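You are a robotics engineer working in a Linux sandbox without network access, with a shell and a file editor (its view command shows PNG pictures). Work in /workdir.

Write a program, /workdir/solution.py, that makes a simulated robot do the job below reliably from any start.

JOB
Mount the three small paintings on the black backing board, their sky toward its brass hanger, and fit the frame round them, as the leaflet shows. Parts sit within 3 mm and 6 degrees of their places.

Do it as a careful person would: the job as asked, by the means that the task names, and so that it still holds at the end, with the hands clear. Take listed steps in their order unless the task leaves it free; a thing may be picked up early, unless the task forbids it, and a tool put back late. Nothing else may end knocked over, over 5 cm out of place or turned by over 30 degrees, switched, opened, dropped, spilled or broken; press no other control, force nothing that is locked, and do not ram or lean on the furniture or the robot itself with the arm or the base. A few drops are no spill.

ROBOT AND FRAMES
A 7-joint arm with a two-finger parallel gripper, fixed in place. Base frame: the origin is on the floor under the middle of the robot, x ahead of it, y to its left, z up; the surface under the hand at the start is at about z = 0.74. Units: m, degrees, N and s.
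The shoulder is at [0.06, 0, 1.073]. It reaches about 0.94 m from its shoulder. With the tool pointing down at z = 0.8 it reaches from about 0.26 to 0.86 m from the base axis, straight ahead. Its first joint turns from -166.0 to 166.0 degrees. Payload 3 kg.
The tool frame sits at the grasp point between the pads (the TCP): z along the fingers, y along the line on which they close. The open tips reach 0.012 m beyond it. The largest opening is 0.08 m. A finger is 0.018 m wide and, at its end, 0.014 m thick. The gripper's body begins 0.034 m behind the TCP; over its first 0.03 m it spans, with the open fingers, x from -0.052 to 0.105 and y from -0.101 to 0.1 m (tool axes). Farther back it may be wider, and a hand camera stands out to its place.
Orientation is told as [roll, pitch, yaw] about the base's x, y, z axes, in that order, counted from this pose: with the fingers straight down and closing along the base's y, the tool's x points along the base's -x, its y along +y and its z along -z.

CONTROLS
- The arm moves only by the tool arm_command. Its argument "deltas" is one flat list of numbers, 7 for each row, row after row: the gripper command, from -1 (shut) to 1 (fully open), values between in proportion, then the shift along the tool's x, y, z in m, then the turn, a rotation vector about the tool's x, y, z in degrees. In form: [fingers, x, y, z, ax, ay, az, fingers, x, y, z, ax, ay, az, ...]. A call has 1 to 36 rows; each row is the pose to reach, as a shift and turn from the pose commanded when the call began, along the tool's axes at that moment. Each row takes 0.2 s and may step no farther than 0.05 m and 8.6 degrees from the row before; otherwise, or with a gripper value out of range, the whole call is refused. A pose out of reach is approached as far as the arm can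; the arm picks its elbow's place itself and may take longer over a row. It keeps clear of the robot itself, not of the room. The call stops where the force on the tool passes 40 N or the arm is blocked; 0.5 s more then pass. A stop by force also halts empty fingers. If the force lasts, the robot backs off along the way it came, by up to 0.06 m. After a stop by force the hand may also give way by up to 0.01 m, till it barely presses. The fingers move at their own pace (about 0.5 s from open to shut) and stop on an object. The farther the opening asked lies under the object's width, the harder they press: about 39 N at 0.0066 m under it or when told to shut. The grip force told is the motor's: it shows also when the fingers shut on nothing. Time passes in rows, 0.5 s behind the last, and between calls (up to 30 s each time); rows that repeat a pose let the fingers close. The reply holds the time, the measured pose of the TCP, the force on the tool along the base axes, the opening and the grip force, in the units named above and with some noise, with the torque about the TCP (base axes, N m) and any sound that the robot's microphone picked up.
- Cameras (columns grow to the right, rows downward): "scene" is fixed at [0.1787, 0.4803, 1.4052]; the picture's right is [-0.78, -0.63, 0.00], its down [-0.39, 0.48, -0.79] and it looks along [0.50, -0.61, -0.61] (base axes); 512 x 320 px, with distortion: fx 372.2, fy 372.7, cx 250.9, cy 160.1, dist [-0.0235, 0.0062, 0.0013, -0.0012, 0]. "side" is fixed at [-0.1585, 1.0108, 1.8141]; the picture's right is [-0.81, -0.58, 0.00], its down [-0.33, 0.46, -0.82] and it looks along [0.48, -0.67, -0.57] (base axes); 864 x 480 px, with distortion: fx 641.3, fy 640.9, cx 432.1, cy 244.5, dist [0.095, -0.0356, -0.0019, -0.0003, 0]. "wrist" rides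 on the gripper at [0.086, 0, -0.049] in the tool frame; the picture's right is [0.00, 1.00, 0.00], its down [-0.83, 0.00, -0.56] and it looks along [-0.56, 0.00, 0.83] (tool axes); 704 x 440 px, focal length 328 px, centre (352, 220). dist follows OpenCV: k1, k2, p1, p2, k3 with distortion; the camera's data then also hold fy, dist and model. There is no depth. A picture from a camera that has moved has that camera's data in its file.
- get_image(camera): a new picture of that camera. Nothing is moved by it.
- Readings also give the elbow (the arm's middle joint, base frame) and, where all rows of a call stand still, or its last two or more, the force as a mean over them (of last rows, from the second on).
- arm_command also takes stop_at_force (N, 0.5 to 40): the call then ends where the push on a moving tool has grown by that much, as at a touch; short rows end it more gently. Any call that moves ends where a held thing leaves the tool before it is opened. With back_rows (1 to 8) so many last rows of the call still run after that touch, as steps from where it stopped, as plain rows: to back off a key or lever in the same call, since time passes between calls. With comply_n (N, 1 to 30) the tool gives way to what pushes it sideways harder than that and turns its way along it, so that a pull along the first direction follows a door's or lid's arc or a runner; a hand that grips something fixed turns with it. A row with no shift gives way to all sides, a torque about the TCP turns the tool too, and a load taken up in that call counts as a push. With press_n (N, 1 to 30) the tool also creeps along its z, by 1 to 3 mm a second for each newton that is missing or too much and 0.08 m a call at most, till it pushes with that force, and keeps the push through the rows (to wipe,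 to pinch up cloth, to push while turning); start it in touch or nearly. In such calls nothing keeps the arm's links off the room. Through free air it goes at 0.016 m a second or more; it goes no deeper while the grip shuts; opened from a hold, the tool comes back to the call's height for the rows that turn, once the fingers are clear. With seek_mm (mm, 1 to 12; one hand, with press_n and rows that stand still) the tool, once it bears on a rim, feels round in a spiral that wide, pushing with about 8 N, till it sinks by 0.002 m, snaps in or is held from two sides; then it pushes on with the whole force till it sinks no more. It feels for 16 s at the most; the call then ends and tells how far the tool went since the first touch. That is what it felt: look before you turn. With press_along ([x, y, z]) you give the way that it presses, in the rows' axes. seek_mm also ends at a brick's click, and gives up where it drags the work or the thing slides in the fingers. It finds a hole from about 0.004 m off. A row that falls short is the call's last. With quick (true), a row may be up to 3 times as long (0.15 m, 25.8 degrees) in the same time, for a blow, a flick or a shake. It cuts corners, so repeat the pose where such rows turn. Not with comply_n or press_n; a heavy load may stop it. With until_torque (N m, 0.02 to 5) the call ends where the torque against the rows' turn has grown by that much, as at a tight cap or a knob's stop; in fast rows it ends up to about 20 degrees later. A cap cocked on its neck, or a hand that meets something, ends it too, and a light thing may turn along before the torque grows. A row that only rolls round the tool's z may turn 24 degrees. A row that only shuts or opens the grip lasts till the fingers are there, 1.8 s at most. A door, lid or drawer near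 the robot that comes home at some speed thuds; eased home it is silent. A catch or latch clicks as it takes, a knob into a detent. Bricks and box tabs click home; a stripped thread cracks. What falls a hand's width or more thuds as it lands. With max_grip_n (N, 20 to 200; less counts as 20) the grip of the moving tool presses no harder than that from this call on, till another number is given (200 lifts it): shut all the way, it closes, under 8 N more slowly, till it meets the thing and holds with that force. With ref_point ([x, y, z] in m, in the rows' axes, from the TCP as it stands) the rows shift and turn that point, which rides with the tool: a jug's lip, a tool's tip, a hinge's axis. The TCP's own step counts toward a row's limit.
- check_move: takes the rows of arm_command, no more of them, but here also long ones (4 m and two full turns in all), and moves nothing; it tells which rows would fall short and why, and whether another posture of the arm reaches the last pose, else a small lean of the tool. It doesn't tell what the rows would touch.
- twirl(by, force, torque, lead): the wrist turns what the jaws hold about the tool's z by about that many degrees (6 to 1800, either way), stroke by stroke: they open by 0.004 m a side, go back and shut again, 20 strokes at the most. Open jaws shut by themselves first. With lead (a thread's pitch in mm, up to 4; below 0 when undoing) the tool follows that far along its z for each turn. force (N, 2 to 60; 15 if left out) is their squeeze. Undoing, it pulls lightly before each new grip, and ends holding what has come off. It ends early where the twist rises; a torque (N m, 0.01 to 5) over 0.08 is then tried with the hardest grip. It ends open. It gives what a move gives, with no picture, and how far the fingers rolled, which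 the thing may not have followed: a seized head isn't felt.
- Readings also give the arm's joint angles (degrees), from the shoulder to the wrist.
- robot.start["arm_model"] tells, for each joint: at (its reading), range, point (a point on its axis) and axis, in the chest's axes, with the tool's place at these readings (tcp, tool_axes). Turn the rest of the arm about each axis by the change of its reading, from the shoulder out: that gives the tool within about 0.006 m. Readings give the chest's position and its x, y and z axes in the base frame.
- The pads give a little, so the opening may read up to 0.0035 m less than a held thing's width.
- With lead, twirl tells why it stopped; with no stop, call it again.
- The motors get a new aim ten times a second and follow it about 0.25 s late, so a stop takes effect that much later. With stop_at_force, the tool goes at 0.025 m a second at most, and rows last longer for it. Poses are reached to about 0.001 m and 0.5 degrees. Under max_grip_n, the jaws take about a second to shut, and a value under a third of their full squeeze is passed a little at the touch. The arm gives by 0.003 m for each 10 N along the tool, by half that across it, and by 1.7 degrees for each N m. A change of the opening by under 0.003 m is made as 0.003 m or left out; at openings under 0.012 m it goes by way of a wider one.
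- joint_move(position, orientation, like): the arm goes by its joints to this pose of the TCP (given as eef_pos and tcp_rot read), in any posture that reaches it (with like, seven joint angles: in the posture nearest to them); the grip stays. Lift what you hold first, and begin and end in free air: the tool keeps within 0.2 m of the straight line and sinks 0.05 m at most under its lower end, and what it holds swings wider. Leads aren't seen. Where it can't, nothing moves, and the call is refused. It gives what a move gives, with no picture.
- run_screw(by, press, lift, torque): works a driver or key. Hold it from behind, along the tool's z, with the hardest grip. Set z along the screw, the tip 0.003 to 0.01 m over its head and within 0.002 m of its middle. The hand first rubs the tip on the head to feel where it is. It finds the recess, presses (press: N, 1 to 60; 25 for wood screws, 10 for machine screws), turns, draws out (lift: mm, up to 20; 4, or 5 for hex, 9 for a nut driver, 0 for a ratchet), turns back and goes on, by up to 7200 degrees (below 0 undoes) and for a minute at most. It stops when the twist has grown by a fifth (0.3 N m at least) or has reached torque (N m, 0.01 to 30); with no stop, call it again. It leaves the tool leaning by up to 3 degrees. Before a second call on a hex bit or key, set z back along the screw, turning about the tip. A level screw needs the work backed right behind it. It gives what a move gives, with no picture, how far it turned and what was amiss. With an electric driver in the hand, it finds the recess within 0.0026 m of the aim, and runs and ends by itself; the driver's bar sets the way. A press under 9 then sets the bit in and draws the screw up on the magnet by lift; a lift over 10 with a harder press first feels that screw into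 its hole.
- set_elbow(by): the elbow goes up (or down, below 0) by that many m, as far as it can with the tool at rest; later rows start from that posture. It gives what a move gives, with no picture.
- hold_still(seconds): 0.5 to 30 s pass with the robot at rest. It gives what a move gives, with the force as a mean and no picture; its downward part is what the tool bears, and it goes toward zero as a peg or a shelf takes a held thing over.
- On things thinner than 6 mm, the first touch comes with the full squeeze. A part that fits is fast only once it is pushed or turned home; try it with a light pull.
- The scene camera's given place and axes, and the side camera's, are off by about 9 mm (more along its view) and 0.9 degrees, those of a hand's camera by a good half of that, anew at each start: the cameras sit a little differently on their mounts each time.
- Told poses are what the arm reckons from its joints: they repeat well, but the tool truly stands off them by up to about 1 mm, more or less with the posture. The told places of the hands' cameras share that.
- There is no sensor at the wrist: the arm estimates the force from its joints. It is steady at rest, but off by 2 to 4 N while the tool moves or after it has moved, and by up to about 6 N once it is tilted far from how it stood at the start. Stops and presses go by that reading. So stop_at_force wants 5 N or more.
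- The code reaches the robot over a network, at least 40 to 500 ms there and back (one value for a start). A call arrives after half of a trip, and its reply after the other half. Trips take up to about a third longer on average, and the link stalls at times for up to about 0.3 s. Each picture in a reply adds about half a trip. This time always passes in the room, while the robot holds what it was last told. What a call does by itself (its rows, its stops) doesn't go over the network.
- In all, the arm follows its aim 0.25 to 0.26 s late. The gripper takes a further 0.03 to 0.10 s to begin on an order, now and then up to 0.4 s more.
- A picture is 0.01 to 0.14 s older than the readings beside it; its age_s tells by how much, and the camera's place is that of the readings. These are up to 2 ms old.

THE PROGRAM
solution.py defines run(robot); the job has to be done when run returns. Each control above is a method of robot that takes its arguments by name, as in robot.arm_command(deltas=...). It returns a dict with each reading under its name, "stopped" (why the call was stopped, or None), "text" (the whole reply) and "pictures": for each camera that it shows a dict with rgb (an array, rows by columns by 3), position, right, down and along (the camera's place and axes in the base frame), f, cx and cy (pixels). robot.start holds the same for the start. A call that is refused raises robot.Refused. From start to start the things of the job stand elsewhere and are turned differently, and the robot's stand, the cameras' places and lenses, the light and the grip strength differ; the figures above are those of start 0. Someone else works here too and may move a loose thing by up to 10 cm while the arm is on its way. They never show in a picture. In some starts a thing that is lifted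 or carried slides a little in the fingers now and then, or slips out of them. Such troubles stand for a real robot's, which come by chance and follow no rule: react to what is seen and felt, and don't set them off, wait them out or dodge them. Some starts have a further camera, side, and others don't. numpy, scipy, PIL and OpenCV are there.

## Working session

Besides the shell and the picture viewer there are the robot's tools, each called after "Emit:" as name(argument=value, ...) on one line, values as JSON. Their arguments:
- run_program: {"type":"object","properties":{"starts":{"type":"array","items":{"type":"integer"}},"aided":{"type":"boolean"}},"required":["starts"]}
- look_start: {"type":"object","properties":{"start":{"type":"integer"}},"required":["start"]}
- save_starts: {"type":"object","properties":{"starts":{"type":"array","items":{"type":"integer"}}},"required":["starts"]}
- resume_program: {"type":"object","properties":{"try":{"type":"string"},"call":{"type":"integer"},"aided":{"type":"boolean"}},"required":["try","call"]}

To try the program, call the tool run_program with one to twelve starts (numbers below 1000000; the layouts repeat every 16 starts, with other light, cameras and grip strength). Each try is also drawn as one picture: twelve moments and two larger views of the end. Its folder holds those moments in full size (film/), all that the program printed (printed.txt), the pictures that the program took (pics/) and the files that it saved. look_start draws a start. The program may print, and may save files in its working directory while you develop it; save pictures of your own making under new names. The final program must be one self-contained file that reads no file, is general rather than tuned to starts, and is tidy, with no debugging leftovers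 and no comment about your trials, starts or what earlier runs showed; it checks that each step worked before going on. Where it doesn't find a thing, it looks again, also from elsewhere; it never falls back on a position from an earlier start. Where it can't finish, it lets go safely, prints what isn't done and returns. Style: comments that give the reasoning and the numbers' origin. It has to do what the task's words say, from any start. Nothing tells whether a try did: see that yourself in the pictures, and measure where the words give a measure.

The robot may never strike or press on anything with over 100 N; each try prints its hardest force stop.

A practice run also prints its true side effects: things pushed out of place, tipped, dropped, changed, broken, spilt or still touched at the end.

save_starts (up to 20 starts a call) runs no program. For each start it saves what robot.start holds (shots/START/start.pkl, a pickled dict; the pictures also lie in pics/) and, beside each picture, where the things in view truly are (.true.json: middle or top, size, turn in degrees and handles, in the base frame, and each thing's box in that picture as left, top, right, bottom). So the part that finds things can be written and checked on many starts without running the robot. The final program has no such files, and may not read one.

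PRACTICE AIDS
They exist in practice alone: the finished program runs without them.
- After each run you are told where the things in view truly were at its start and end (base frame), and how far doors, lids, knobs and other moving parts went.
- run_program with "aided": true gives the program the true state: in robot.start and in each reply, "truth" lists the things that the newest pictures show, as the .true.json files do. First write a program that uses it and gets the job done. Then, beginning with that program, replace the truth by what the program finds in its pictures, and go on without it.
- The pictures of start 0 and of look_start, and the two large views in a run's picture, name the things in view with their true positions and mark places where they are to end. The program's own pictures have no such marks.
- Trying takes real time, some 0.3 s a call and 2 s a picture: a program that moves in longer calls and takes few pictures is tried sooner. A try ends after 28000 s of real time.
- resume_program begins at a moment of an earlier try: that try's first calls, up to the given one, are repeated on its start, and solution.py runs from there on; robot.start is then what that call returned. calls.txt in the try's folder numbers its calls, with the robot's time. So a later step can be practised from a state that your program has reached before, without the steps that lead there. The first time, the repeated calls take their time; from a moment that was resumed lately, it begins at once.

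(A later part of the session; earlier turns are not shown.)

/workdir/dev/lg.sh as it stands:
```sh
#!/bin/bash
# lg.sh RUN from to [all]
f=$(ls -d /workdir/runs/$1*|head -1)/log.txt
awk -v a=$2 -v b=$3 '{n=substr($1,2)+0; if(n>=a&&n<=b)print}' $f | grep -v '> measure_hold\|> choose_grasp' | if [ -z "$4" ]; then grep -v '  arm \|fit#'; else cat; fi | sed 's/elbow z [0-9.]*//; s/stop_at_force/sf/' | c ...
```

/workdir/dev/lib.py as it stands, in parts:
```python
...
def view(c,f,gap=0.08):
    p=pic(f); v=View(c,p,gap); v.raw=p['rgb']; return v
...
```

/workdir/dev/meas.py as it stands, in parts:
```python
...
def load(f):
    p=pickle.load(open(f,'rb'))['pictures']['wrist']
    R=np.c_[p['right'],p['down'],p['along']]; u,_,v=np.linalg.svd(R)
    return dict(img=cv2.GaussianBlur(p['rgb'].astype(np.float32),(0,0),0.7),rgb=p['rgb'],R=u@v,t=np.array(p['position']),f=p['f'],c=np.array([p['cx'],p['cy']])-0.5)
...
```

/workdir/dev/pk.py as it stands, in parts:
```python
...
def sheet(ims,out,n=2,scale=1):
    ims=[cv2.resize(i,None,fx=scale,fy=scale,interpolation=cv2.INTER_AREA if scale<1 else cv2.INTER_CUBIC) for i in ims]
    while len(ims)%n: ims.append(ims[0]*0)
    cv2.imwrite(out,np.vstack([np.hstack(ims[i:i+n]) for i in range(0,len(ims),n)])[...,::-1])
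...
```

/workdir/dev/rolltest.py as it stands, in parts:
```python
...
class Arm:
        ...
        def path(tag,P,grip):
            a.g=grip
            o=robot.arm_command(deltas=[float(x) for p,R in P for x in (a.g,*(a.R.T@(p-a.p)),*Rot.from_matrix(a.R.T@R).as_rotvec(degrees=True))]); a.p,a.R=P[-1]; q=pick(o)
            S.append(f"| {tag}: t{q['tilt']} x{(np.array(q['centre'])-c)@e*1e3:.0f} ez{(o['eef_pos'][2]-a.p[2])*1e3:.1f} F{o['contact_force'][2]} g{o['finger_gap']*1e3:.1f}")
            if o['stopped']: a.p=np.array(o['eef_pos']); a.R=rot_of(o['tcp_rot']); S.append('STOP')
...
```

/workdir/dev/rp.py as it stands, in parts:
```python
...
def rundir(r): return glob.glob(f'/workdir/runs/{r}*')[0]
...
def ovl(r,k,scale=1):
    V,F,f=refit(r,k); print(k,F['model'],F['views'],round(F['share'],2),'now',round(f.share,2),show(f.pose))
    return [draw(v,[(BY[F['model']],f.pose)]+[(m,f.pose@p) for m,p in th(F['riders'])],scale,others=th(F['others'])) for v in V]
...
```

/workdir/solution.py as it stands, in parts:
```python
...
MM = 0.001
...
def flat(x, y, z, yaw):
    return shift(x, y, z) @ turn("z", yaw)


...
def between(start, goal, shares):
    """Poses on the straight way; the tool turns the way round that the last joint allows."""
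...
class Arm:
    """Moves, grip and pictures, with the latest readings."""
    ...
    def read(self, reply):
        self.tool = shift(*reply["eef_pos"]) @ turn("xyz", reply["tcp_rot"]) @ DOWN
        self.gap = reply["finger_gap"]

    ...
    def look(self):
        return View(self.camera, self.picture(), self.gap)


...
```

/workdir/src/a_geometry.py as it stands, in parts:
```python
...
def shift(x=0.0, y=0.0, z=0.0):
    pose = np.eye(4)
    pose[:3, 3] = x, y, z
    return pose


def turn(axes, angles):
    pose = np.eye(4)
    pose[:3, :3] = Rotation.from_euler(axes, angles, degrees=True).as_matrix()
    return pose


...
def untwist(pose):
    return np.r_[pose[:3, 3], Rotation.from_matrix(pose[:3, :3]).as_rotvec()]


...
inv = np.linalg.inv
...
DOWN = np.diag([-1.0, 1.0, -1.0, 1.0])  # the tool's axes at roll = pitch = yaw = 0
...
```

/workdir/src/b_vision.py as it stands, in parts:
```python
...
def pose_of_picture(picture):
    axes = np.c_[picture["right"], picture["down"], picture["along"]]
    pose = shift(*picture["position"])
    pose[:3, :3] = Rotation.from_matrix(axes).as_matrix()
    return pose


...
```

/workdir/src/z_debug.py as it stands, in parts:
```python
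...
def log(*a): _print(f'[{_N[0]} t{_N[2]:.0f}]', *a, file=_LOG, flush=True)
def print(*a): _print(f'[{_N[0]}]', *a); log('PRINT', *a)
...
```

View /workdir/runs/015_start33/film.png

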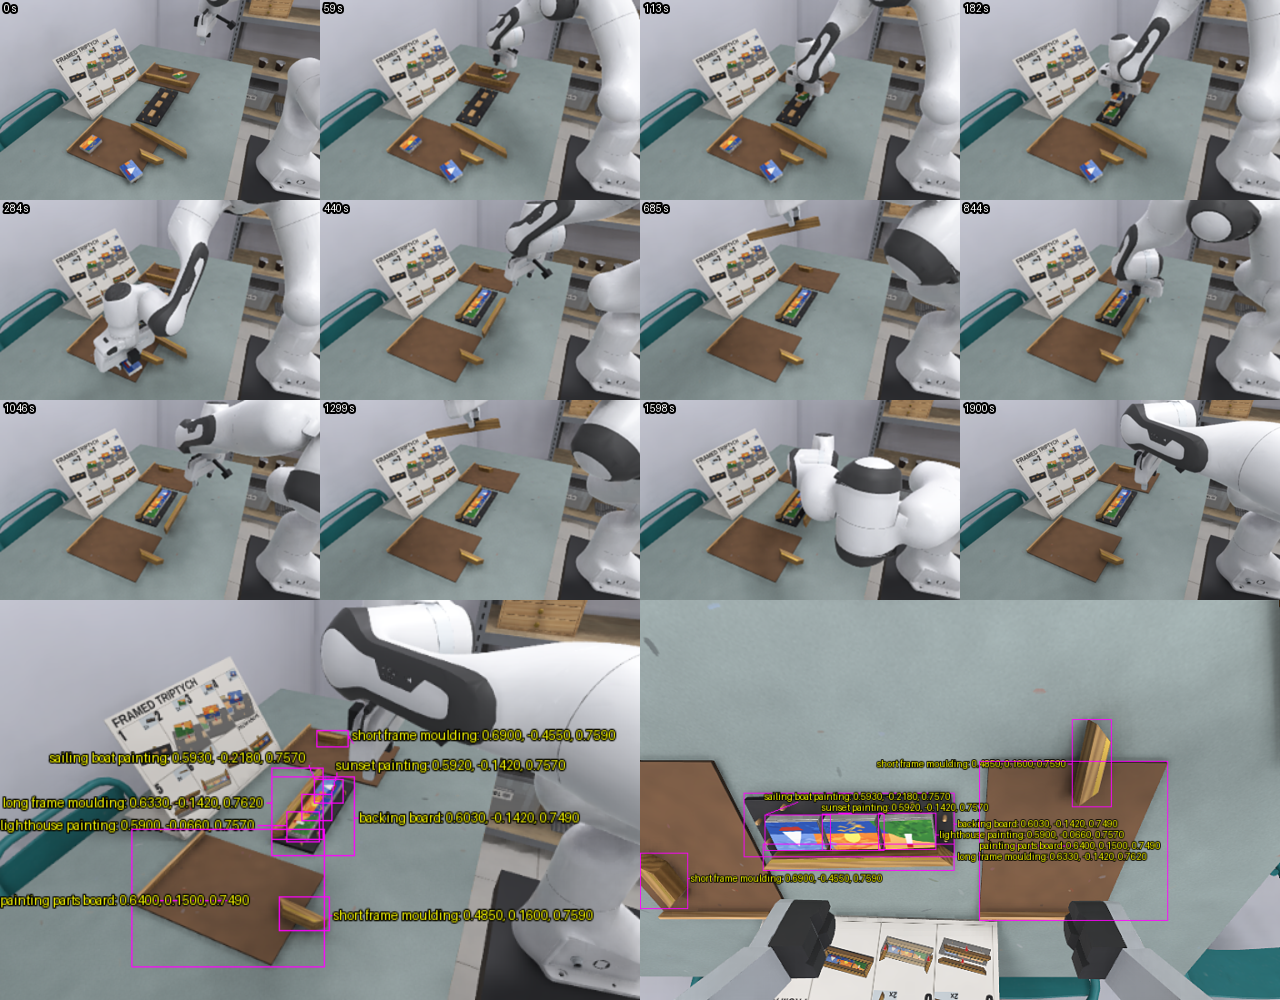

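```bash
cd /workdir && dev/lg.sh 015_start33 84 118 all | cut -c1-150; dev/lg.sh 015_start33 240 253 all| cut -c1-150
```

```text
[84 t153]   arm 3  [0.7226, 0.1883, 0.7832] [0.2, -0.6, 84.0] F [-0.9, -0.5, 0.0] gap 0.0561   
[85 t155]   arm 8 {'sf': 8} [0.7234, 0.1879, 0.7603] [0.0, -0.1, 83.9] F [-2.1, -0.7, 0.5] gap 0.0561   
[86 t156]   arm 2  [0.7231, 0.1888, 0.7606] [0.0, -0.1, 83.9] F [-0.6, -0.9, 0.0] gap 0.0493   
[87 t158]   arm 5  [0.7234, 0.1881, 0.8053] [0.0, -0.1, 83.9] F [-1.2, 0.8, -0.3] gap 0.0493   
[88 t158]     fit#136 sunset [88] 0.97 (723.1,196.1,791.1) y-96.2 t0.5 d [ 1.  -1.3  1. ] [-0.1  0.3 -0.1]
[88 t158] < measure_hold [ 7.   1.2 14.5] [   0.5    0.2 -179.9]
[88 t158] > mount 1
[89 t163]   arm 21  [0.5917, -0.1501, 0.8033] [-0.3, 0.0, 90.3] F [-2.3, 1.9, 0.0] gap 0.0493   
[90 t163]     fit#137 sunset [90] 0.97 (590.4,-142.1,789.4) y-89.3 t0.8 d [ 0.1 -0.2  0.4] [-0.3  0.4  0.4]
[90 t163] < measure_hold [ 6.8  1.4 14.2] [ -1.1  -0.7 179.7]
[90 t163]     fit#138 backin [90] 0.68 (588.9,-142.9,740.0) y-90.0 t0.0 d [ 0.3 -0.5  0. ] [-0. -0. -0.]
[91 t165]   arm 3  [0.59, -0.1497, 0.8044] [-0.3, 1.1, 89.9] F [0.5, 0.6, -0.5] gap 0.0493   
[92 t165]     fit#139 sunset [92] 0.97 (588.9,-142.0,790.4) y-89.7 t0.3 d [-0.  -0.1  0.1] [-0.2  0.1  0.1]
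[92 t165] < measure_hold [ 6.8  1.4 14.1] [ -1.2  -0.9 179.6]
[92 t165]     fit#140 backin [92] 0.75 (589.1,-142.8,740.0) y-89.9 t0.0 d [-0.1  0.2  0. ] [ 0. -0.  0.]
[93 t166]   arm 4  [0.5905, -0.1496, 0.7756] [-0.7, 0.9, 89.9] F [1.0, 1.7, 0.1] gap 0.0493   
[94 t166]     fit#141 sunset [94] 0.97 (589.1,-141.9,761.6) y-89.6 t0.2 d [-0.  -0.1  0.1] [-0.1  0.1  0.1]
[94 t166] < measure_hold [ 6.7  1.4 14.1] [ -1.4  -1.1 179.5]
[94 t166]     fit#142 backin [94] 0.80 (588.7,-142.9,740.0) y-89.9 t0.0 d [ 0.1 -0.3  0. ] [ 0. -0. -0.]
[95 t168]   arm 3  [0.5903, -0.1496, 0.7746] [-0.5, 0.4, 89.4] F [1.3, 0.8, 0.6] gap 0.0493   
[96 t169]   arm 3  [0.5904, -0.1499, 0.7734] [-0.7, 0.9, 89.4] F [0.5, 0.6, 0.7] gap 0.0493   
[97 t171]   arm 8 {'sf': 8} [0.5902, -0.1497, 0.7696] [-0.7, 0.9, 89.4] F [-2.0, -0.2, 0.3] gap 0.0493 stopped in row 5: the force on the tool changed
[98 t172]   arm 4  [0.5899, -0.1492, 0.8032] [-0.8, 0.9, 89.9] F [-1.4, 0.7, -0.4] gap 0.0493   
[99 t174]   arm 3  [0.5904, -0.1502, 0.8042] [-0.8, 0.9, 89.4] F [-0.9, 0.6, 0.3] gap 0.0493   
[100 t174]     fit#143 sunset [100] 0.97 (589.3,-142.4,789.8) y-90.2 t0.4 d [-0.   0.1 -0. ] [ 0.1  0.  -0.1]
[100 t174] < measure_hold [ 6.8  1.4 14.1] [ -1.4  -0.9 179.6]
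[100 t174]     fit#144 backin [100] 0.68 (588.9,-143.0,740.0) y-89.9 t0.0 d [0.1 0.2 0. ] [ 0. -0. -0.]
[101 t176]   arm 4  [0.5901, -0.1496, 0.7766] [-0.7, 0.8, 89.9] F [0.7, 0.4, -1.2] gap 0.0493   
[102 t176]     fit#145 sunset [102] 0.97 (588.7,-141.8,762.2) y-89.7 t0.3 d [ 0. -0. -0.] [-0. -0.  0.]
[102 t176] < measure_hold [ 6.8  1.4 14.2] [ -1.4  -0.9 179.6]
[102 t176]     fit#146 backin [102] 0.80 (588.8,-143.0,740.0) y-90.0 t0.0 d [-0.  -0.1  0. ] [ 0. -0. -0.]
[103 t177]   arm 3  [0.5899, -0.1496, 0.774] [-0.7, 0.8, 89.3] F [0.3, 0.6, 0.2] gap 0.0493   
[104 t178]   arm 3  [0.5904, -0.1496, 0.7742] [-0.3, 1.0, 89.8] F [-0.6, 0.5, 0.4] gap 0.0493   
[105 t180]   arm 9 {'sf': 8} [0.5902, -0.1501, 0.7691] [-0.2, 0.8, 89.9] F [-0.8, -0.2, 0.5] gap 0.0493 stopped in row 7: the force on the tool change
[106 t182]   arm 4  [0.59, -0.1495, 0.8036] [-0.6, 0.9, 89.5] F [-1.3, 1.8, 0.7] gap 0.0493   
[107 t183]   arm 3  [0.59, -0.1497, 0.8046] [-0.6, 1.0, 89.5] F [-2.1, 2.5, 1.2] gap 0.0493   
[108 t183]     fit#147 sunset [108] 0.97 (589.0,-141.9,790.3) y-90.1 t0.2 d [-0.1  0.  -0. ] [ 0.   0.1 -0. ]
[108 t183] < measure_hold [ 6.8  1.4 14.2] [ -1.6  -0.9 179.6]
[108 t183]     fit#148 backin [108] 0.76 (588.9,-143.0,740.0) y-89.9 t0.0 d [0.  0.2 0. ] [ 0. -0.  0.]
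[109 t185]   arm 4  [0.5904, -0.1501, 0.7758] [-0.6, 1.0, 90.0] F [-1.6, -0.3, -0.3] gap 0.0493   
[110 t185]     fit#149 sunset [110] 0.97 (589.2,-142.4,761.8) y-89.6 t0.3 d [0. 0. 0.] [ 0.  0. -0.]
[110 t185] < measure_hold [ 6.8  1.4 14.2] [ -1.6  -0.9 179.7]
[110 t185]     fit#150 backin [110] 0.60 (588.7,-143.0,740.0) y-89.8 t0.0 d [-0.  -0.3  0. ] [ 0.  -0.   0.1]
[111 t187]   arm 4  [0.5906, -0.1497, 0.8042] [-0.6, 1.0, 90.0] F [-2.2, -0.4, -0.2] gap 0.0493   
[111 t187]     fit#151 backin [110] 0.60 (588.6,-143.0,740.0) y-89.7 t0.0 d [-3.  -1.4  0. ] [ 0.  -0.   0.3]
[111 t187] > seek_board
[112 t192]   arm 24  [0.5387, -0.0003, 1.193] [0.0, 15.8, -0.2] F [-1.7, 0.5, 1.1] gap 0.0493   
[113 t192]     fit#152 backin [113] 0.94 (589.2,-142.2,740.0) y-90.0 t0.0 d [0.2 3.2 0. ] [-0.  0. -0.]
[114 t199]   arm 25  [0.5899, -0.149, 0.774] [-0.3, 1.2, 89.8] F [-0.6, 0.1, -0.2] gap 0.0493   
[115 t200]   arm 3  [0.5903, -0.1488, 0.7737] [-0.7, 1.0, 89.7] F [-0.3, 0.9, 1.1] gap 0.0493   
[116 t201]   arm 9 {'sf': 8} [0.5902, -0.1486, 0.7717] [-0.7, 1.0, 89.8] F [0.1, 0.6, 0.5] gap 0.0493 stopped in row 4: the force on the tool changed 
[117 t203]   arm 4  [0.5901, -0.1488, 0.8036] [-0.7, 1.0, 89.8] F [0.6, -0.5, -1.5] gap 0.0493   
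[117 t203] > set_aside 1
[240 t399]   arm 3  [0.4435, 0.0768, 0.7961] [-0.7, -0.5, -11.5] F [-1.1, 0.3, -0.2] gap 0.032   
[241 t401]   arm 8 {'sf': 8} [0.4442, 0.0752, 0.7751] [-0.7, -0.5, -11.9] F [-1.4, 1.0, -1.3] gap 0.032   
[242 t402]   arm 2  [0.4442, 0.0754, 0.775] [-0.8, -0.4, -11.9] F [0.0, 1.2, 2.4] gap 0.0194   
[243 t404]   arm 5  [0.4435, 0.0757, 0.8186] [-0.9, -0.2, -11.9] F [-0.5, -0.4, -0.5] gap 0.0194   
[244 t404]     fit#229 long m [244] 0.90 (495.1,65.6,790.3) y168.0 t0.6 d [ 0.6 -1.2  0.5] [-0.3  0.  -0.1]
[244 t404] < measure_hold [52.6  1.1 28.5] [   0.     0.5 -179.9]
[244 t404] > mount 4
[245 t410]   arm 26  [0.5508, -0.1916, 0.8188] [-0.3, 0.1, 90.1] F [-1.5, 2.5, 0.4] gap 0.0194   
[246 t410]     fit#230 long m [246] 0.71 (549.6,-138.2,790.1) y-89.9 t0.3 d [ 0.1 -0.  -0.2] [ 0.  -0.2 -0. ]
[246 t410]     fit#231 long m [246] 0.64 (549.0,-137.5,792.7) y-89.9 t1.4 d [-0.6 -0.6  2.4] [-1.   1.2  0.1]
[246 t410]     fit#232 long m [246] 0.52 (549.6,-136.8,790.5) y-89.9 t0.3 d [ 3.2  0.1 -7.1] [ 0.2 -8.  -0. ]
[246 t410]     fit#233 long m [246] 0.71 (549.6,-138.4,789.3) y-90.0 t0.7 d [-3.3 -0.1  6.5] [-0.3  7.4  0. ]
[246 t410]     fit#234 long m [246] 0.65 (549.3,-136.9,795.6) y-89.7 t2.6 d [  8.6  -0.2 -10.2] [  0.4 -15.4   0.1]
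[246 t410]     fit#235 long m [246] 0.46 (550.1,-136.7,776.7) y-90.8 t7.9 d [-11.7   0.3   5.1] [-2.8 10.6 -0.5]
[246 t410]     fit#236 long m [246] 0.71 (549.6,-138.3,789.8) y-90.0 t0.4 d [ 0.2 -0.   3.5] [-0.  -0.3 -0. ]
[246 t410]     fit#237 long m [246] 0.71 (549.6,-138.1,790.6) y-89.9 t0.3 d [ 3.9  0.1 -2.8] [ 0.2 -8.  -0. ]
[246 t410]     fit#238 long m [246] 0.71 (549.6,-138.4,789.1) y-90.0 t0.8 d [-2.7 -0.1 10.3] [-0.3  7.3 -0. ]
[246 t410]     fit#239 long m [246] 0.62 (549.3,-137.1,794.7) y-89.8 t2.1 d [ 7.8 -0.2 -7.2] [  0.2 -15.8   0.1]
[246 t410]     fit#240 long m [246] 0.50 (550.0,-135.4,783.4) y-90.4 t4.1 d [-9.7  0.2 15.7] [-1.3 14.2 -0.2]
[246 t410]     fit#241 long m [246] 0.71 (549.6,-132.7,790.1) y-89.9 t0.4 d [ 2.6  0.  -0.2] [ 0.2 -0.2  0. ]
[246 t410]     fit#242 long m [246] 0.74 (549.7,-138.0,791.0) y-89.9 t0.5 d [12.2  0.1 -5.2] [ 0.4 -7.7  0. ]
[246 t410]     fit#243 long m [246] 0.56 (549.8,-133.9,786.8) y-90.3 t2.6 d [-0.2  0.1  3.6] [-1.   5.7 -0.3]
[246 t410]     fit#244 long m [246] 0.44 (548.8,-135.3,800.1) y-89.6 t4.8 d [13.4 -0.7 -3.9] [ -0.  -13.1   0.2]
[246 t410]     fit#245 long m [246] 0.48 (551.0,-133.4,778.7) y-90.4 t6.3 d [-6.7  1.3  5.6] [ 0.8 11.9 -0.4]
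[246 t410]     fit#246 long m [246] 0.72 (549.7,-132.7,789.5) y-90.0 t0.7 d [2.6 0.1 3.2] [ 0.2 -0.5 -0. ]
[246 t410]     fit#247 long m [246] 0.71 (549.6,-138.1,790.5) y-89.9 t0.3 d [11.8  0.1 -1.8] [ 0.2 -8.  -0. ]
[246 t410]     fit#248 long m [246] 0.70 (549.9,-132.8,788.1) y-90.1 t1.3 d [-0.5  0.2  9.1] [ 0.   6.8 -0.1]
[246 t410]     fit#249 long m [246] 0.68 (549.3,-136.9,795.4) y-89.8 t2.5 d [15.  -0.2 -4.1] [  0.  -15.4  -0. ]
[246 t410]     fit#250 long m [246] 0.51 (551.0,-135.2,775.2) y-90.8 t8.0 d [-4.8  1.3  5.6] [-1.  10.1 -0.7]
[246 t410]     fit#251 long m [246] 0.65 (549.7,-146.1,789.9) y-90.0 t0.4 d [-0.   0.  -0.4] [-0.  -0.3 -0. ]
[246 t410]     fit#252 long m [246] 0.74 (549.7,-138.0,791.1) y-89.9 t0.5 d [-3.7  0.1 -7.4] [ 0.4 -7.7  0. ]
[246 t410]     fit#253 long m [246] 0.72 (549.8,-149.8,788.7) y-90.0 t1.2 d [-0.   0.1  5.5] [-0.1  6.9 -0.1]
[246 t410]     fit#254 long m [246] 0.57 (549.0,-136.5,798.1) y-89.7 t3.8 d [ -0.2  -0.4 -10.4] [  0.2 -14.2   0.2]
[246 t410]     fit#255 long m [246] 0.71 (549.5,-138.7,788.1) y-90.1 t1.5 d [-13.9  -0.2  17.8] [-0.9 16.8  0.1]
[246 t410]     fit#256 long m [246] 0.62 (549.7,-146.1,789.3) y-90.0 t0.8 d [-0.   0.1  3. ] [-0.  -0.7 -0.1]
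[246 t410]     fit#257 long m [246] 0.71 (549.7,-138.0,790.7) y-89.9 t0.4 d [-4.1  0.1 -3.8] [ 0.3 -7.9 -0. ]
[246 t410]     fit#258 long m [246] 0.71 (549.9,-149.4,787.9) y-90.1 t1.6 d [0.  0.2 8.7] [-0.1  6.5 -0.1]
[246 t410]     fit#259 long m [246] 0.64 (549.6,-137.6,792.5) y-89.8 t1.2 d [  1.4   0.1 -11.6] [  0.7 -17.    0.1]
[246 t410]     fit#260 long m [246] 0.58 (550.4,-157.5,782.7) y-90.4 t4.9 d [ 3.5  0.6 10.7] [-0.2 13.1 -0.3]
[246 t410] < measure_hold [52.6  1.2 28. ] [   0.5   -0.  -179.9]
[246 t410]     fit#261 backin [246] 0.69 (590.3,-140.4,740.0) y-89.6 t0.0 d [1.3 0.4 0. ] [0.  0.  0.1]
[247 t412]   arm 3  [0.5514, -0.193, 0.8175] [-0.3, 0.2, 90.6] F [-1.3, 1.0, -0.1] gap 0.0194   
[248 t412]     fit#262 long m [248] 0.69 (549.4,-138.9,791.1) y-89.4 t1.1 d [-0.4 -0.6  1.4] [-1.2  0.7  0.1]
[248 t412]     fit#263 long m [248] 0.69 (549.4,-139.0,790.7) y-89.4 t0.9 d [-0.3 -0.6  1. ] [-1.1  0.5  0.1]
[248 t412]     fit#264 long m [248] 0.60 (549.4,-138.3,793.6) y-89.3 t2.2 d [ 2.9 -0.5 -3.3] [-0.6 -5.9  0.1]
[248 t412]     fit#265 long m [248] 0.74 (550.0,-139.6,788.2) y-89.5 t0.6 d [-3.3 -0.1  6.1] [-0.5  7.3 -0. ]
[248 t412]     fit#266 long m [248] 0.56 (549.7,-138.1,794.8) y-89.2 t2.8 d [  8.5  -0.2 -10.4] [  0.3 -15.4   0.2]
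[248 t412]     fit#267 long m [248] 0.44 (550.5,-136.4,779.0) y-90.1 t5.9 d [-12.1   0.5   8.3] [-1.8 12.2 -0.5]
[248 t412]     fit#268 long m [248] 0.52 (550.5,-137.6,786.7) y-89.6 t1.6 d [-1.7  0.5  1. ] [ 0.3 -1.5 -0.2]
[248 t412]     fit#269 long m [248] 0.50 (549.2,-137.3,793.5) y-89.3 t2.3 d [ 1.3 -0.7  0.4] [-1.2 -5.9  0. ]
[248 t412]     fit#270 long m [248] 0.60 (550.1,-135.8,786.9) y-89.6 t1.3 d [-6.7  0.1  9.3] [-0.5  6.6 -0.1]
[248 t412]     fit#271 long m [248] 0.57 (549.6,-138.1,794.7) y-89.3 t2.7 d [ 7.3 -0.4 -6.7] [ -0.1 -15.4   0.1]
[248 t412]     fit#272 long m [248] 0.57 (549.8,-135.2,785.2) y-89.7 t2.6 d [-10.2  -0.1  18.4] [-1.9 15.6 -0.1]
[248 t412]     fit#273 long m [248] 0.70 (550.1,-133.8,789.1) y-89.4 t0.6 d [ 2.6  0.1 -0.6] [ 0.1 -0.3 -0. ]
[248 t412]     fit#274 long m [248] 0.65 (549.5,-138.4,793.3) y-89.3 t2.0 d [10.9 -0.5 -2.5] [-0.6 -6.1  0.1]
[248 t412]     fit#275 long m [248] 0.65 (549.7,-134.4,788.4) y-89.5 t0.8 d [-0.4 -0.2  5.9] [-1.   7.3 -0. ]
[248 t412]     fit#276 long m [248] 0.46 (549.3,-135.5,798.6) y-89.1 t4.6 d [12.5 -0.6 -5.1] [ -0.  -13.5   0.3]
[248 t412]     fit#277 long m [248] 0.46 (551.4,-134.5,778.4) y-89.9 t6.0 d [-6.5  1.4  5.8] [ 0.7 12.1 -0.5]
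[248 t412]     fit#278 long m [248] 0.63 (549.8,-134.3,788.9) y-89.4 t0.3 d [ 3.  -0.1  3.2] [-0.5 -0.4 -0. ]
[248 t412]     fit#279 long m [248] 0.71 (550.0,-139.3,789.6) y-89.4 t0.5 d [11.8  0.  -2.1] [ 0.  -8.1  0. ]
[248 t412]     fit#280 long m [248] 0.65 (549.8,-134.5,787.9) y-89.5 t1.0 d [ 0.  -0.2  9.3] [-0.9  7.  -0. ]
[248 t412]     fit#281 long m [248] 0.50 (549.1,-137.5,797.3) y-89.1 t4.1 d [13.5 -0.8 -2. ] [ -0.7 -14.    0.1]
[248 t412]     fit#282 long m [248] 0.51 (551.3,-136.1,774.9) y-90.2 t7.4 d [-4.8  1.3  5.9] [-1.  10.5 -0.7]
[248 t412]     fit#283 long m [248] 0.65 (550.1,-147.3,788.8) y-89.5 t0.5 d [ 0.   0.  -0.9] [-0.1 -0.5 -0. ]
[248 t412]     fit#284 long m [248] 0.64 (550.0,-139.1,790.4) y-89.4 t0.8 d [-3.8  0.  -7.6] [ 0.2 -7.6  0. ]
[248 t412]     fit#285 long m [248] 0.71 (550.3,-157.0,787.7) y-89.5 t1.2 d [6.  0.1 4.2] [-0.2  6.7 -0.1]
[248 t412]     fit#286 long m [248] 0.55 (549.6,-138.0,796.1) y-89.2 t3.4 d [  0.4  -0.4 -11.7] [  0.3 -14.8   0.3]
[248 t412]     fit#287 long m [248] 0.53 (550.8,-155.3,784.7) y-89.8 t3.0 d [ 0.   0.6 10.3] [-0.1 14.9 -0.3]
[248 t412]     fit#288 long m [248] 0.61 (550.2,-147.3,788.2) y-89.5 t0.8 d [-0.   0.1  2.5] [-0.1 -0.8 -0.1]
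[248 t412]     fit#289 long m [248] 0.71 (550.0,-139.3,789.7) y-89.4 t0.5 d [-4.1  0.  -4.3] [ 0.1 -8.   0. ]
[248 t412]     fit#290 long m [248] 0.73 (550.5,-150.6,786.8) y-89.6 t1.6 d [0.  0.3 8.2] [-0.1  6.4 -0.2]
[248 t412]     fit#291 long m [248] 0.60 (549.6,-138.1,794.8) y-89.3 t2.8 d [-0.3 -0.3 -9.1] [  0.  -15.4   0.1]
[248 t412]     fit#292 long m [248] 0.50 (550.9,-154.4,783.0) y-89.8 t3.7 d [-0.1  0.7 12.8] [-0.3 14.2 -0.4]
[248 t412] < measure_hold [52.7  1.1 28.8] [  -0.7    0.8 -179.9]
[248 t412]     fit#293 backin [248] 0.66 (590.4,-140.2,740.0) y-89.6 t0.0 d [-0.2  0.1 -0. ] [0. 0. 0.]
[249 t414]   arm 3  [0.5504, -0.1937, 0.8192] [-0.4, -0.7, 90.7] F [-0.9, 0.6, -0.4] gap 0.0194   
[250 t414]     fit#294 long m [250] 0.71 (549.0,-140.0,791.5) y-89.4 t0.6 d [-0.1 -0.   0.6] [0.1 0.3 0. ]
[250 t414]     fit#295 long m [250] 0.71 (549.0,-140.1,791.5) y-89.4 t0.6 d [-0.1 -0.   0.5] [0.1 0.3 0. ]
[250 t414]     fit#296 long m [250] 0.71 (549.1,-139.9,792.4) y-89.4 t1.1 d [ 4.   0.1 -5.6] [ 0.5 -7.3  0. ]
[250 t414]     fit#297 long m [250] 0.76 (548.9,-140.2,790.9) y-89.4 t0.4 d [-3.5 -0.2  7.5] [-0.2  8.   0.1]
[250 t414]     fit#298 long m [250] 0.62 (548.6,-138.8,797.4) y-89.2 t3.6 d [ 8.2 -0.3 -9.2] [  0.2 -14.7   0.1]
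[250 t414]     fit#299 long m [250] 0.51 (549.8,-138.6,777.1) y-90.4 t7.6 d [-12.    0.6   5. ] [-2.3 10.4 -0.6]
[250 t414]     fit#300 long m [250] 0.79 (549.0,-140.1,791.3) y-89.4 t0.5 d [-0.  -0.1  4.4] [-0.1  0.2  0. ]
[250 t414]     fit#301 long m [250] 0.57 (549.5,-139.6,790.6) y-89.4 t1.0 d [ 3.5  0.5 -3.5] [ 1.  -8.3  0. ]
[250 t414]     fit#302 long m [250] 0.76 (549.0,-140.2,790.7) y-89.5 t0.4 d [-2.9 -0.2 11.3] [-0.3  7.9  0.1]
[250 t414]     fit#303 long m [250] 0.62 (548.5,-138.9,796.7) y-89.3 t3.3 d [ 7.2 -0.4 -6. ] [ -0.2 -15.    0. ]
[250 t414]     fit#304 long m [250] 0.49 (550.3,-137.2,777.7) y-90.2 t6.3 d [-11.8   1.    9.8] [-1.  11.5 -0.5]
[250 t414]     fit#305 long m [250] 0.70 (549.0,-134.6,791.7) y-89.4 t0.7 d [2.4 0.  0.7] [0.2 0.4 0. ]
[250 t414]     fit#306 long m [250] 0.71 (549.1,-139.9,792.4) y-89.4 t1.1 d [12.   0.1 -4.6] [ 0.5 -7.3  0. ]
[250 t414]     fit#307 long m [250] 0.67 (548.8,-135.0,790.7) y-89.5 t0.6 d [-0.7 -0.2  6.8] [-0.6  7.8  0.1]
[250 t414]     fit#308 long m [250] 0.65 (548.6,-138.8,797.0) y-89.2 t3.4 d [16.  -0.3 -7.1] [  0.1 -14.9   0.1]
[250 t414]     fit#309 long m [250] 0.23 (547.6,-138.1,772.9) y-88.5 t11.0 d [-6.2 -1.6 -1.4] [0.1 6.7 1.1]
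[250 t414]     fit#310 long m [250] 0.71 (549.0,-134.7,791.3) y-89.4 t0.5 d [ 2.6 -0.   4.3] [-0.   0.2  0. ]
[250 t414]     fit#311 long m [250] 0.71 (549.1,-139.9,792.0) y-89.4 t0.9 d [11.6  0.  -1. ] [ 0.3 -7.5 -0. ]
[250 t414]     fit#312 long m [250] 0.65 (548.9,-135.1,790.2) y-89.5 t0.7 d [-0.1 -0.2 10.4] [-0.7  7.6  0. ]
[250 t414]     fit#313 long m [250] 0.65 (548.5,-139.0,796.1) y-89.3 t3.0 d [15.2 -0.4 -4.1] [ -0.2 -15.3  -0. ]
[250 t414]     fit#314 long m [250] 0.51 (550.5,-136.1,778.3) y-90.1 t6.3 d [-5.1  1.3  8.1] [-0.1 11.4 -0.5]
[250 t414]     fit#315 long m [250] 0.67 (549.1,-148.1,791.0) y-89.5 t0.4 d [ 0.  -0.   0.2] [-0.   0.1 -0. ]
[250 t414]     fit#316 long m [250] 0.71 (549.1,-139.8,792.5) y-89.4 t1.2 d [-3.9  0.1 -6.6] [ 0.5 -7.2  0. ]
[250 t414]     fit#317 long m [250] 0.75 (549.4,-151.8,789.6) y-89.6 t0.4 d [0.  0.1 5.9] [-0.   7.3 -0. ]
[250 t414]     fit#318 long m [250] 0.57 (548.2,-137.8,803.7) y-89.2 t6.9 d [-2.4 -0.7 -5.9] [ -0.2 -11.4   0.1]
[250 t414]     fit#319 long m [250] 0.55 (549.9,-157.8,785.4) y-89.8 t3.1 d [1.2 0.5 9.6] [-0.2 14.6 -0.2]
[250 t414]     fit#320 long m [250] 0.62 (549.2,-148.1,790.3) y-89.5 t0.1 d [0.  0.  3.4] [-0.  -0.4 -0.1]
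[250 t414]     fit#321 long m [250] 0.71 (549.1,-139.9,792.0) y-89.4 t0.9 d [-4.3  0.  -3.1] [ 0.3 -7.5  0. ]
[250 t414]     fit#322 long m [250] 0.73 (549.5,-151.3,789.3) y-89.6 t0.6 d [0.  0.2 9.6] [ 0.   7.1 -0.1]
[250 t414]     fit#323 long m [250] 0.52 (548.4,-141.0,798.3) y-89.1 t4.4 d [ 1.1 -0.5 -6.2] [  0.1 -13.9   0.2]
[250 t414]     fit#324 long m [250] 0.50 (550.1,-155.8,783.2) y-89.9 t4.0 d [-0.   0.7 11.8] [-0.2 13.7 -0.3]
[250 t414] < measure_hold [52.7  1.2 28.6] [  -0.4    0.9 -179.9]
[250 t414]     fit#325 backin [250] 0.67 (590.6,-140.5,740.0) y-89.6 t0.0 d [0.3 0.2 0. ] [ 0. -0.  0.]
[251 t416]   arm 3  [0.5513, -0.1934, 0.8188] [-0.6, -0.2, 90.7] F [-1.2, 0.6, -1.1] gap 0.0194   
[252 t416]     fit#326 long m [252] 0.67 (550.0,-139.8,790.7) y-89.4 t0.3 d [-0.1  0.   0.4] [0.1 0.2 0. ]
[252 t416]     fit#327 long m [252] 0.74 (549.1,-139.0,793.5) y-89.3 t2.0 d [-0.9 -0.8  3.2] [-1.3  1.7  0.1]
[252 t416]     fit#328 long m [252] 0.69 (549.9,-139.5,791.8) y-89.4 t0.8 d [ 4.   0.1 -5.7] [ 0.3 -7.3  0. ]
[252 t416]     fit#329 long m [252] 0.69 (550.0,-140.1,789.6) y-89.5 t0.4 d [-3.4 -0.   6.9] [-0.1  7.6  0. ]
[252 t416]     fit#330 long m [252] 0.57 (549.5,-138.5,796.4) y-89.2 t3.2 d [ 8.2 -0.2 -9.5] [  0.4 -14.9   0.1]
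[252 t416]     fit#331 long m [252] 0.44 (550.0,-137.8,779.1) y-90.2 t6.7 d [-11.7  -0.2   7.7] [-3.2 12.  -0.2]
[252 t416]     fit#332 long m [252] 0.64 (549.8,-139.7,790.7) y-89.4 t0.2 d [-0.1 -0.2  4.4] [-0.2  0.2  0. ]
[252 t416]     fit#333 long m [252] 0.57 (549.7,-138.7,791.2) y-89.4 t0.5 d [ 2.6 -0.2 -2.4] [-0.4 -7.6 -0.1]
[252 t416]     fit#334 long m [252] 0.62 (550.0,-136.1,788.5) y-89.6 t1.1 d [-6.8 -0.  10.2] [-0.5  7.  -0. ]
[252 t416]     fit#335 long m [252] 0.60 (549.4,-138.5,796.1) y-89.2 t3.0 d [ 7.1 -0.4 -6. ] [  0. -15.   0.]
[252 t416]     fit#336 long m [252] 0.49 (550.9,-136.1,778.3) y-90.1 t6.1 d [-12.3   0.7  11.2] [-1.  12.  -0.4]
[252 t416]     fit#337 long m [252] 0.64 (550.0,-134.3,790.5) y-89.4 t0.5 d [2.4 0.1 0.1] [0.4 0.  0. ]
[252 t416]     fit#338 long m [252] 0.64 (549.6,-139.1,793.2) y-89.3 t1.5 d [11.3 -0.3 -3.2] [-0.1 -6.5  0. ]
[252 t416]     fit#339 long m [252] 0.68 (549.8,-134.8,789.8) y-89.5 t0.5 d [-0.7 -0.2  6.7] [-0.6  7.7  0. ]
[252 t416]     fit#340 long m [252] 0.55 (549.1,-134.9,802.7) y-89.0 t6.2 d [10.4 -0.6 -2.2] [  0.3 -11.8   0.3]
[252 t416]     fit#341 long m [252] 0.49 (550.9,-134.7,784.3) y-89.8 t3.2 d [-5.5  0.8 11. ] [ 0.4 14.9 -0.2]
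[252 t416]     fit#342 long m [252] 0.65 (550.1,-134.3,789.9) y-89.5 t0.5 d [2.5 0.2 3.6] [ 0.3 -0.2 -0. ]
[252 t416]     fit#343 long m [252] 0.68 (549.4,-138.9,794.0) y-89.3 t1.9 d [10.4 -0.4  1.5] [-0.4 -6.1  0. ]
[252 t416]     fit#344 long m [252] 0.68 (550.2,-134.7,788.4) y-89.6 t1.1 d [-0.3  0.2  9.2] [-0.2  7.  -0.1]
[252 t416]     fit#345 long m [252] 0.60 (549.4,-138.6,795.7) y-89.2 t2.8 d [14.9 -0.4 -3.9] [ -0.1 -15.2   0. ]
[252 t416]     fit#346 long m [252] 0.47 (551.0,-135.8,778.7) y-90.1 t6.0 d [-4.8  0.9  9.2] [-0.5 12.1 -0.4]
[252 t416]     fit#347 long m [252] 0.67 (550.1,-147.9,790.2) y-89.5 t0.2 d [ 0.   0.  -0.1] [-0.1 -0.1 -0. ]
[252 t416]     fit#348 long m [252] 0.65 (549.5,-138.8,794.7) y-89.3 t2.2 d [-5.1 -0.4 -4. ] [-0.2 -5.8  0.1]
[252 t416]     fit#349 long m [252] 0.73 (550.3,-151.6,788.9) y-89.6 t0.9 d [-0.   0.2  5.7] [-0.   7.1 -0.1]
[252 t416]     fit#350 long m [252] 0.61 (549.2,-138.0,799.3) y-89.1 t4.6 d [-0.8 -0.5 -9.3] [  0.2 -13.4   0.2]
[252 t416]     fit#351 long m [252] 0.63 (550.7,-159.2,785.9) y-89.8 t2.9 d [ 3.1  0.4 10. ] [-0.1 15.1 -0.1]
[252 t416]     fit#352 long m [252] 0.66 (550.1,-147.8,789.5) y-89.5 t0.6 d [0.  0.  3.2] [-0.1 -0.5 -0.1]
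[252 t416]     fit#353 long m [252] 0.65 (549.3,-138.9,794.3) y-89.3 t2.1 d [-5.5 -0.5 -0.3] [-0.5 -5.9  0.1]
[252 t416]     fit#354 long m [252] 0.79 (550.4,-158.1,788.5) y-89.6 t1.3 d [7.  0.1 8.4] [-0.1  6.8 -0.1]
[252 t416]     fit#355 long m [252] 0.57 (549.5,-138.5,796.3) y-89.2 t3.1 d [-0.6 -0.3 -8.2] [  0.2 -14.9   0.1]
[252 t416]     fit#356 long m [252] 0.53 (550.9,-155.0,784.6) y-89.8 t3.3 d [-0.   0.5 13.8] [-0.1 14.7 -0.2]
[252 t416] < measure_hold [35.   1.  29.7] [  -2.3    1.  -179.7]
[252 t416]     fit#357 backin [252] 0.67 (590.6,-140.3,740.0) y-89.6 t0.0 d [-0.2 -0.   0. ] [ 0.  0. -0.]
[253 t418]   arm 3  [0.551, -0.1938, 0.8231] [-0.6, -0.2, 90.7] F [-2.1, 0.8, 0.5] gap 0.0194   
[253 t418] > set_aside 4
```

```bash
cd /workdir && cat > /tmp/t3.py <<'E'
import sys; sys.path.insert(0,'/workdir/dev')
from rp import *
import re
for r in ('015_start33','015_start34'):
    A={}
    for l in open(rundir(r)+'/log.txt'):
        m=re.match(r'\[(\d+) t\d+\]   arm (\d+) .*?\[([-\d., ]+)\] \[([-\d., ]+)\] F',l)
        if m: A[int(m[1])]=(int(m[2]),shift(*eval(m[3]))@turn('xyz',eval(m[4]))@DOWN)
    for f in sorted(glob.glob(rundir(r)+'/v*.pkl'))[:24 if r[-1]=='3' else 10]:
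        n=int(f[-7:-4]); d=pickle.load(open(f,'rb')); T=pose_of_picture(d['picture'])@inv(d['mount'])
        if n-1 in A:
            u=untwist(inv(A[n-1][1])@T); print(n,A[n-1][0],np.round(u[:3]*1e3,1),np.round(np.degrees(u[3:]),2),d['picture'].get('age_s'))
ims=ovl('015_start33',230,1)+ovl('015_start33',261,1)+ovl('015_start33',150,1)+ovl('015_start33',229,1)
sheet(ims,'/tmp/a.png',2,1.2)
E
python /tmp/t3.py
```

```text
3 13 [ 0.3 -0.5 -0.1] [ 0.02 -0.02  0.  ] 0.043
5 23 [ 0.1 -1.5  0.1] [ 0.14  0.2  -0.07] 0.036
8 29 [-0.7 -1.2 -0.1] [ 0.2   0.02 -0.03] 0.032
10 21 [-1.  -0.2 -0.2] [ 0.1  -0.02 -0.06] 0.019
12 18 [ 0.2 -0.1  0.1] [ 0.02 -0.02 -0.02] 0.022
14 14 [ 0.5 -0.2  0.2] [-0.01  0.12 -0.04] 0.036
16 18 [-0.  -0.2 -0.3] [ 0.01 -0.06 -0.08] 0.019
19 23 [ 0.4 -0.4 -0.1] [-0.03  0.07 -0.05] 0.038
21 7 [ 0.4 -0.4  0.6] [-0.02  0.04 -0.02] 0.026
24 21 [-0.5 -0.  -0.3] [ 0.11 -0.04 -0.01] 0.031
30 5 [-0.8 -0.1 -0.1] [ 0.12 -0.    0.01] 0.036
36 20 [ 0.   0.  -0.3] [-0.    0.05 -0.08] 0.015
38 7 [ 0.5 -0.3  0.4] [-0.04  0.06 -0.03] 0.016
40 12 [ 0.3 -0.3  0.5] [ 0.01  0.1  -0.11] 0.03
42 18 [-0.  -0.3  0.1] [ 0.04  0.03 -0.02] 0.022
45 16 [ 0.4 -0.2  0.3] [ 0.04  0.03 -0.01] 0.023
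47 7 [ 0.4 -0.3  0.3] [-0.    0.   -0.07] 0.021
50 20 [-0.7  0.1  0. ] [ 0.16 -0.05  0.03] 0.027
56 4 [-0.9 -0.3 -0.2] [ 0.11 -0.05 -0.05] 0.014
58 9 [-1.  -0.2 -0. ] [ 0.12 -0.05 -0.02] 0.043
60 3 [-1.1 -0.3 -0.1] [ 0.1  -0.03 -0.04] 0.034
62 3 [-0.8 -0.3  0.1] [ 0.12  0.01 -0.02] 0.035
64 4 [-0.9 -0.  -0.1] [ 0.19  0.   -0.01] 0.035
72 21 [ 0.3 -0.  -0.1] [ 0.01  0.08 -0.01] 0.02
3 8 [-0.2 -0.   0.1] [-0.03 -0.03 -0.03] 0.041
5 21 [ 0.5 -0.1 -0.1] [-0.06  0.01 -0.  ] 0.045
8 29 [ 0.3 -0.7 -0.1] [-0.09  0.03  0.02] 0.029
10 21 [-0.2 -0.2  0.2] [-0.    0.03 -0.  ] 0.024
12 18 [-0.3 -0.  -0.1] [-0.04 -0.07 -0.01] 0.043
14 15 [0.1 0.5 0.3] [-0.04 -0.03 -0.06] 0.018
16 18 [-0.4 -0.3 -0. ] [ 0.02 -0.01  0.  ] 0.037
19 23 [ 0.5  0.3 -0. ] [-0.03 -0.05 -0.04] 0.041
21 7 [0.4 0.1 0.1] [-0.06 -0.1  -0.06] 0.042
24 6 [-0.1  0.2  0.1] [-0.06 -0.02 -0.08] 0.039
230 long moulding [246] 0.71 now 0.71 (549.6,-138.2,790.1) yaw -89.9 tilt 0.3
261 backing board [246] 0.69 now 0.69 (590.3,-140.4,740.0) yaw -89.6 tilt 0.0
150 backing board [110] 0.6 now 0.6 (588.7,-143.0,740.0) yaw -89.8 tilt 0.0
229 long moulding [244] 0.9 now 0.9 (495.1,65.6,790.3) yaw 168.0 tilt 0.6
```

View /tmp/a.png

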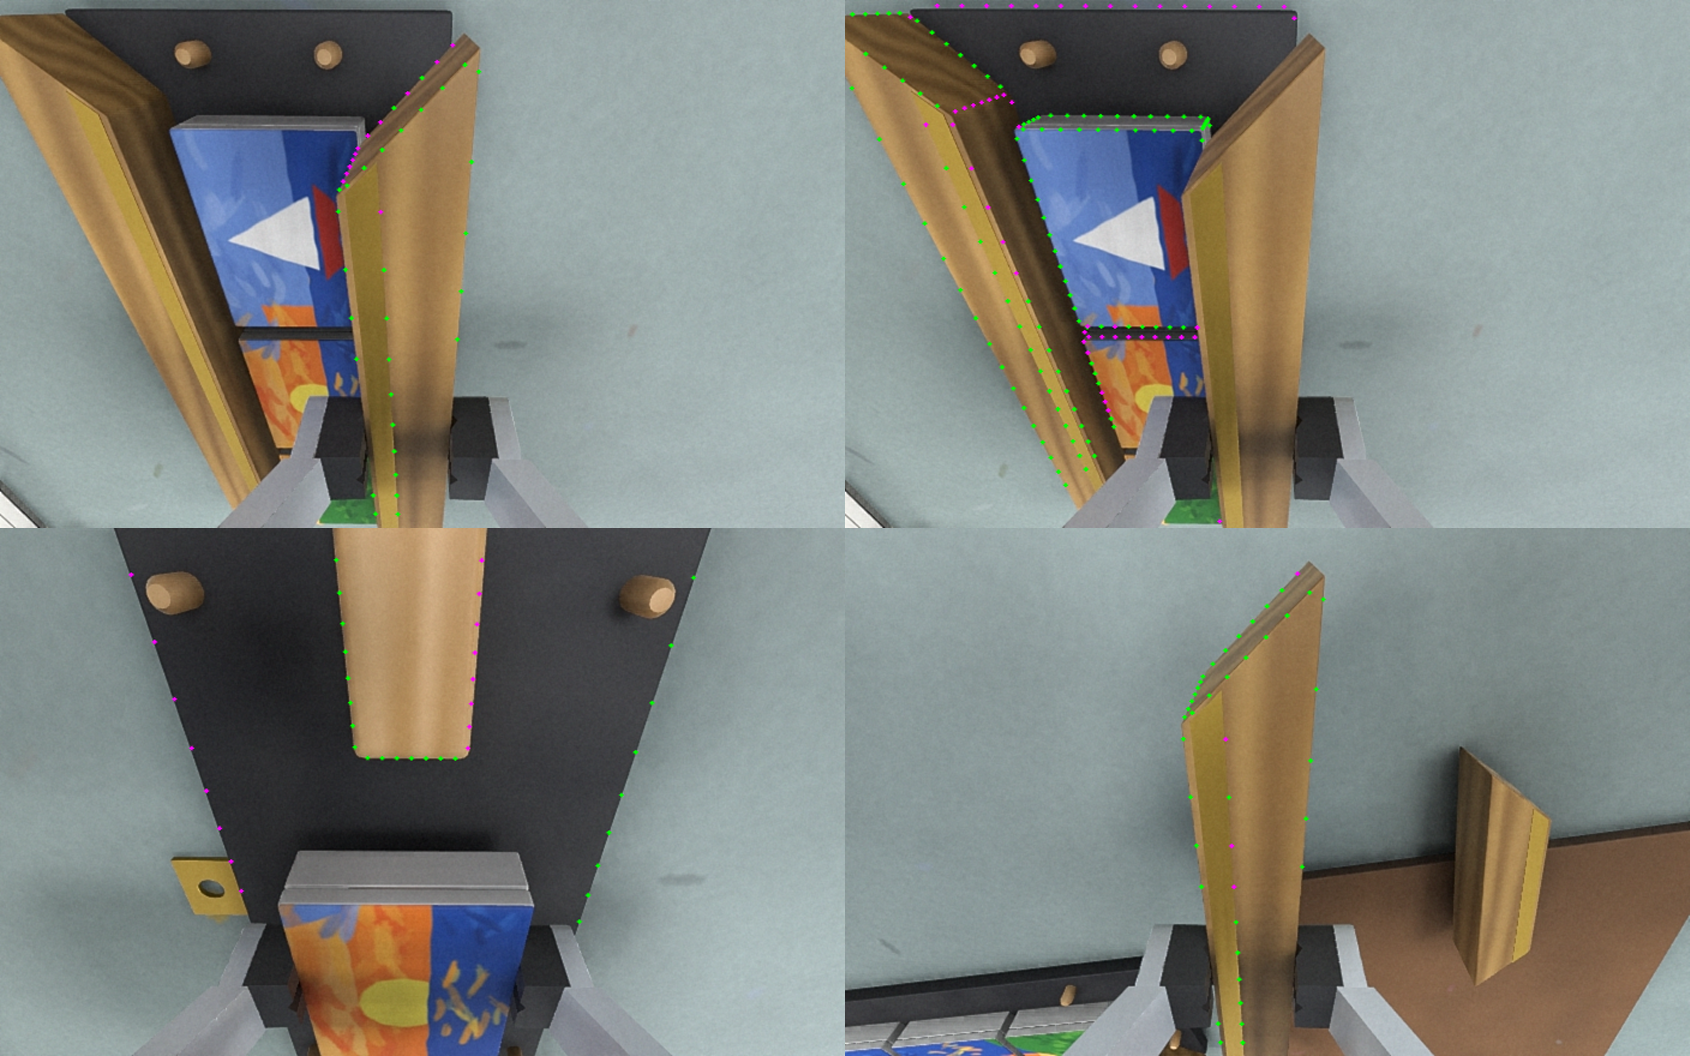

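```bash
cd /workdir
cat src/[a-c]_*.py > solution.py; cat >> solution.py <<'E'
def run(robot):
    arm=Arm(robot); arm.camera.table=np.ones(3,np.float32)
    cmd=[arm.tool.copy()]
    def go(P,tag,**k):
        steps=[untwist(inv(cmd[0])@p) for p in P]
        o=robot.arm_command(deltas=[float(v) for s in steps for v in (1,*s[:3],*np.degrees(s[3:]))],**k); cmd[0]=P[-1]; arm.read(o)
        if tag:
            e=arm.tool[:3,3]-cmd[0][:3,3]; r=Rotation.from_matrix(arm.tool[:3,:3]@cmd[0][:3,:3].T).as_rotvec(degrees=True)
            print(f'{tag:8s}',np.round(e*1e3,1),np.round(r,1),o['joint angles'] if 'joint angles' in o else [k for k in o])
    G=flat(.6,-.14,.85,90)@DOWN
    go(between(cmd[0],G,np.linspace(0,1,20)[1:]),'arrive')
    for i in range(2): go([cmd[0]]*2,'still')
    for i in range(6): go([shift(y=.3*MM)@cmd[0]]*2,'y+.3')
    for i in range(6): go([shift(y=-.3*MM)@cmd[0]]*2,'y-.3')
    for i in range(5): go([shift(x=.3*MM)@cmd[0]]*2,'x+.3')
    for i in range(5): go([shift(x=-.3*MM)@cmd[0]]*2,'x-.3')
    for i in range(5): go([cmd[0]@turn('z',.15)]*2,'yaw')
    for i in range(5): go([cmd[0]@turn('z',-.15)]*2,'-yaw')
    for i in range(6): go([shift(z=-1.5*MM)@cmd[0],shift(z=-3*MM)@cmd[0]],'z-3')
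    for i in range(3): go([shift(z=1.5*MM)@cmd[0],shift(z=3*MM)@cmd[0]],'z+3')
    for i in range(3): go([shift(z=-1.5*MM*k)@cmd[0] for k in range(1,8)],'z-10',stop_at_force=8)
E
```

```text
(no output)
```

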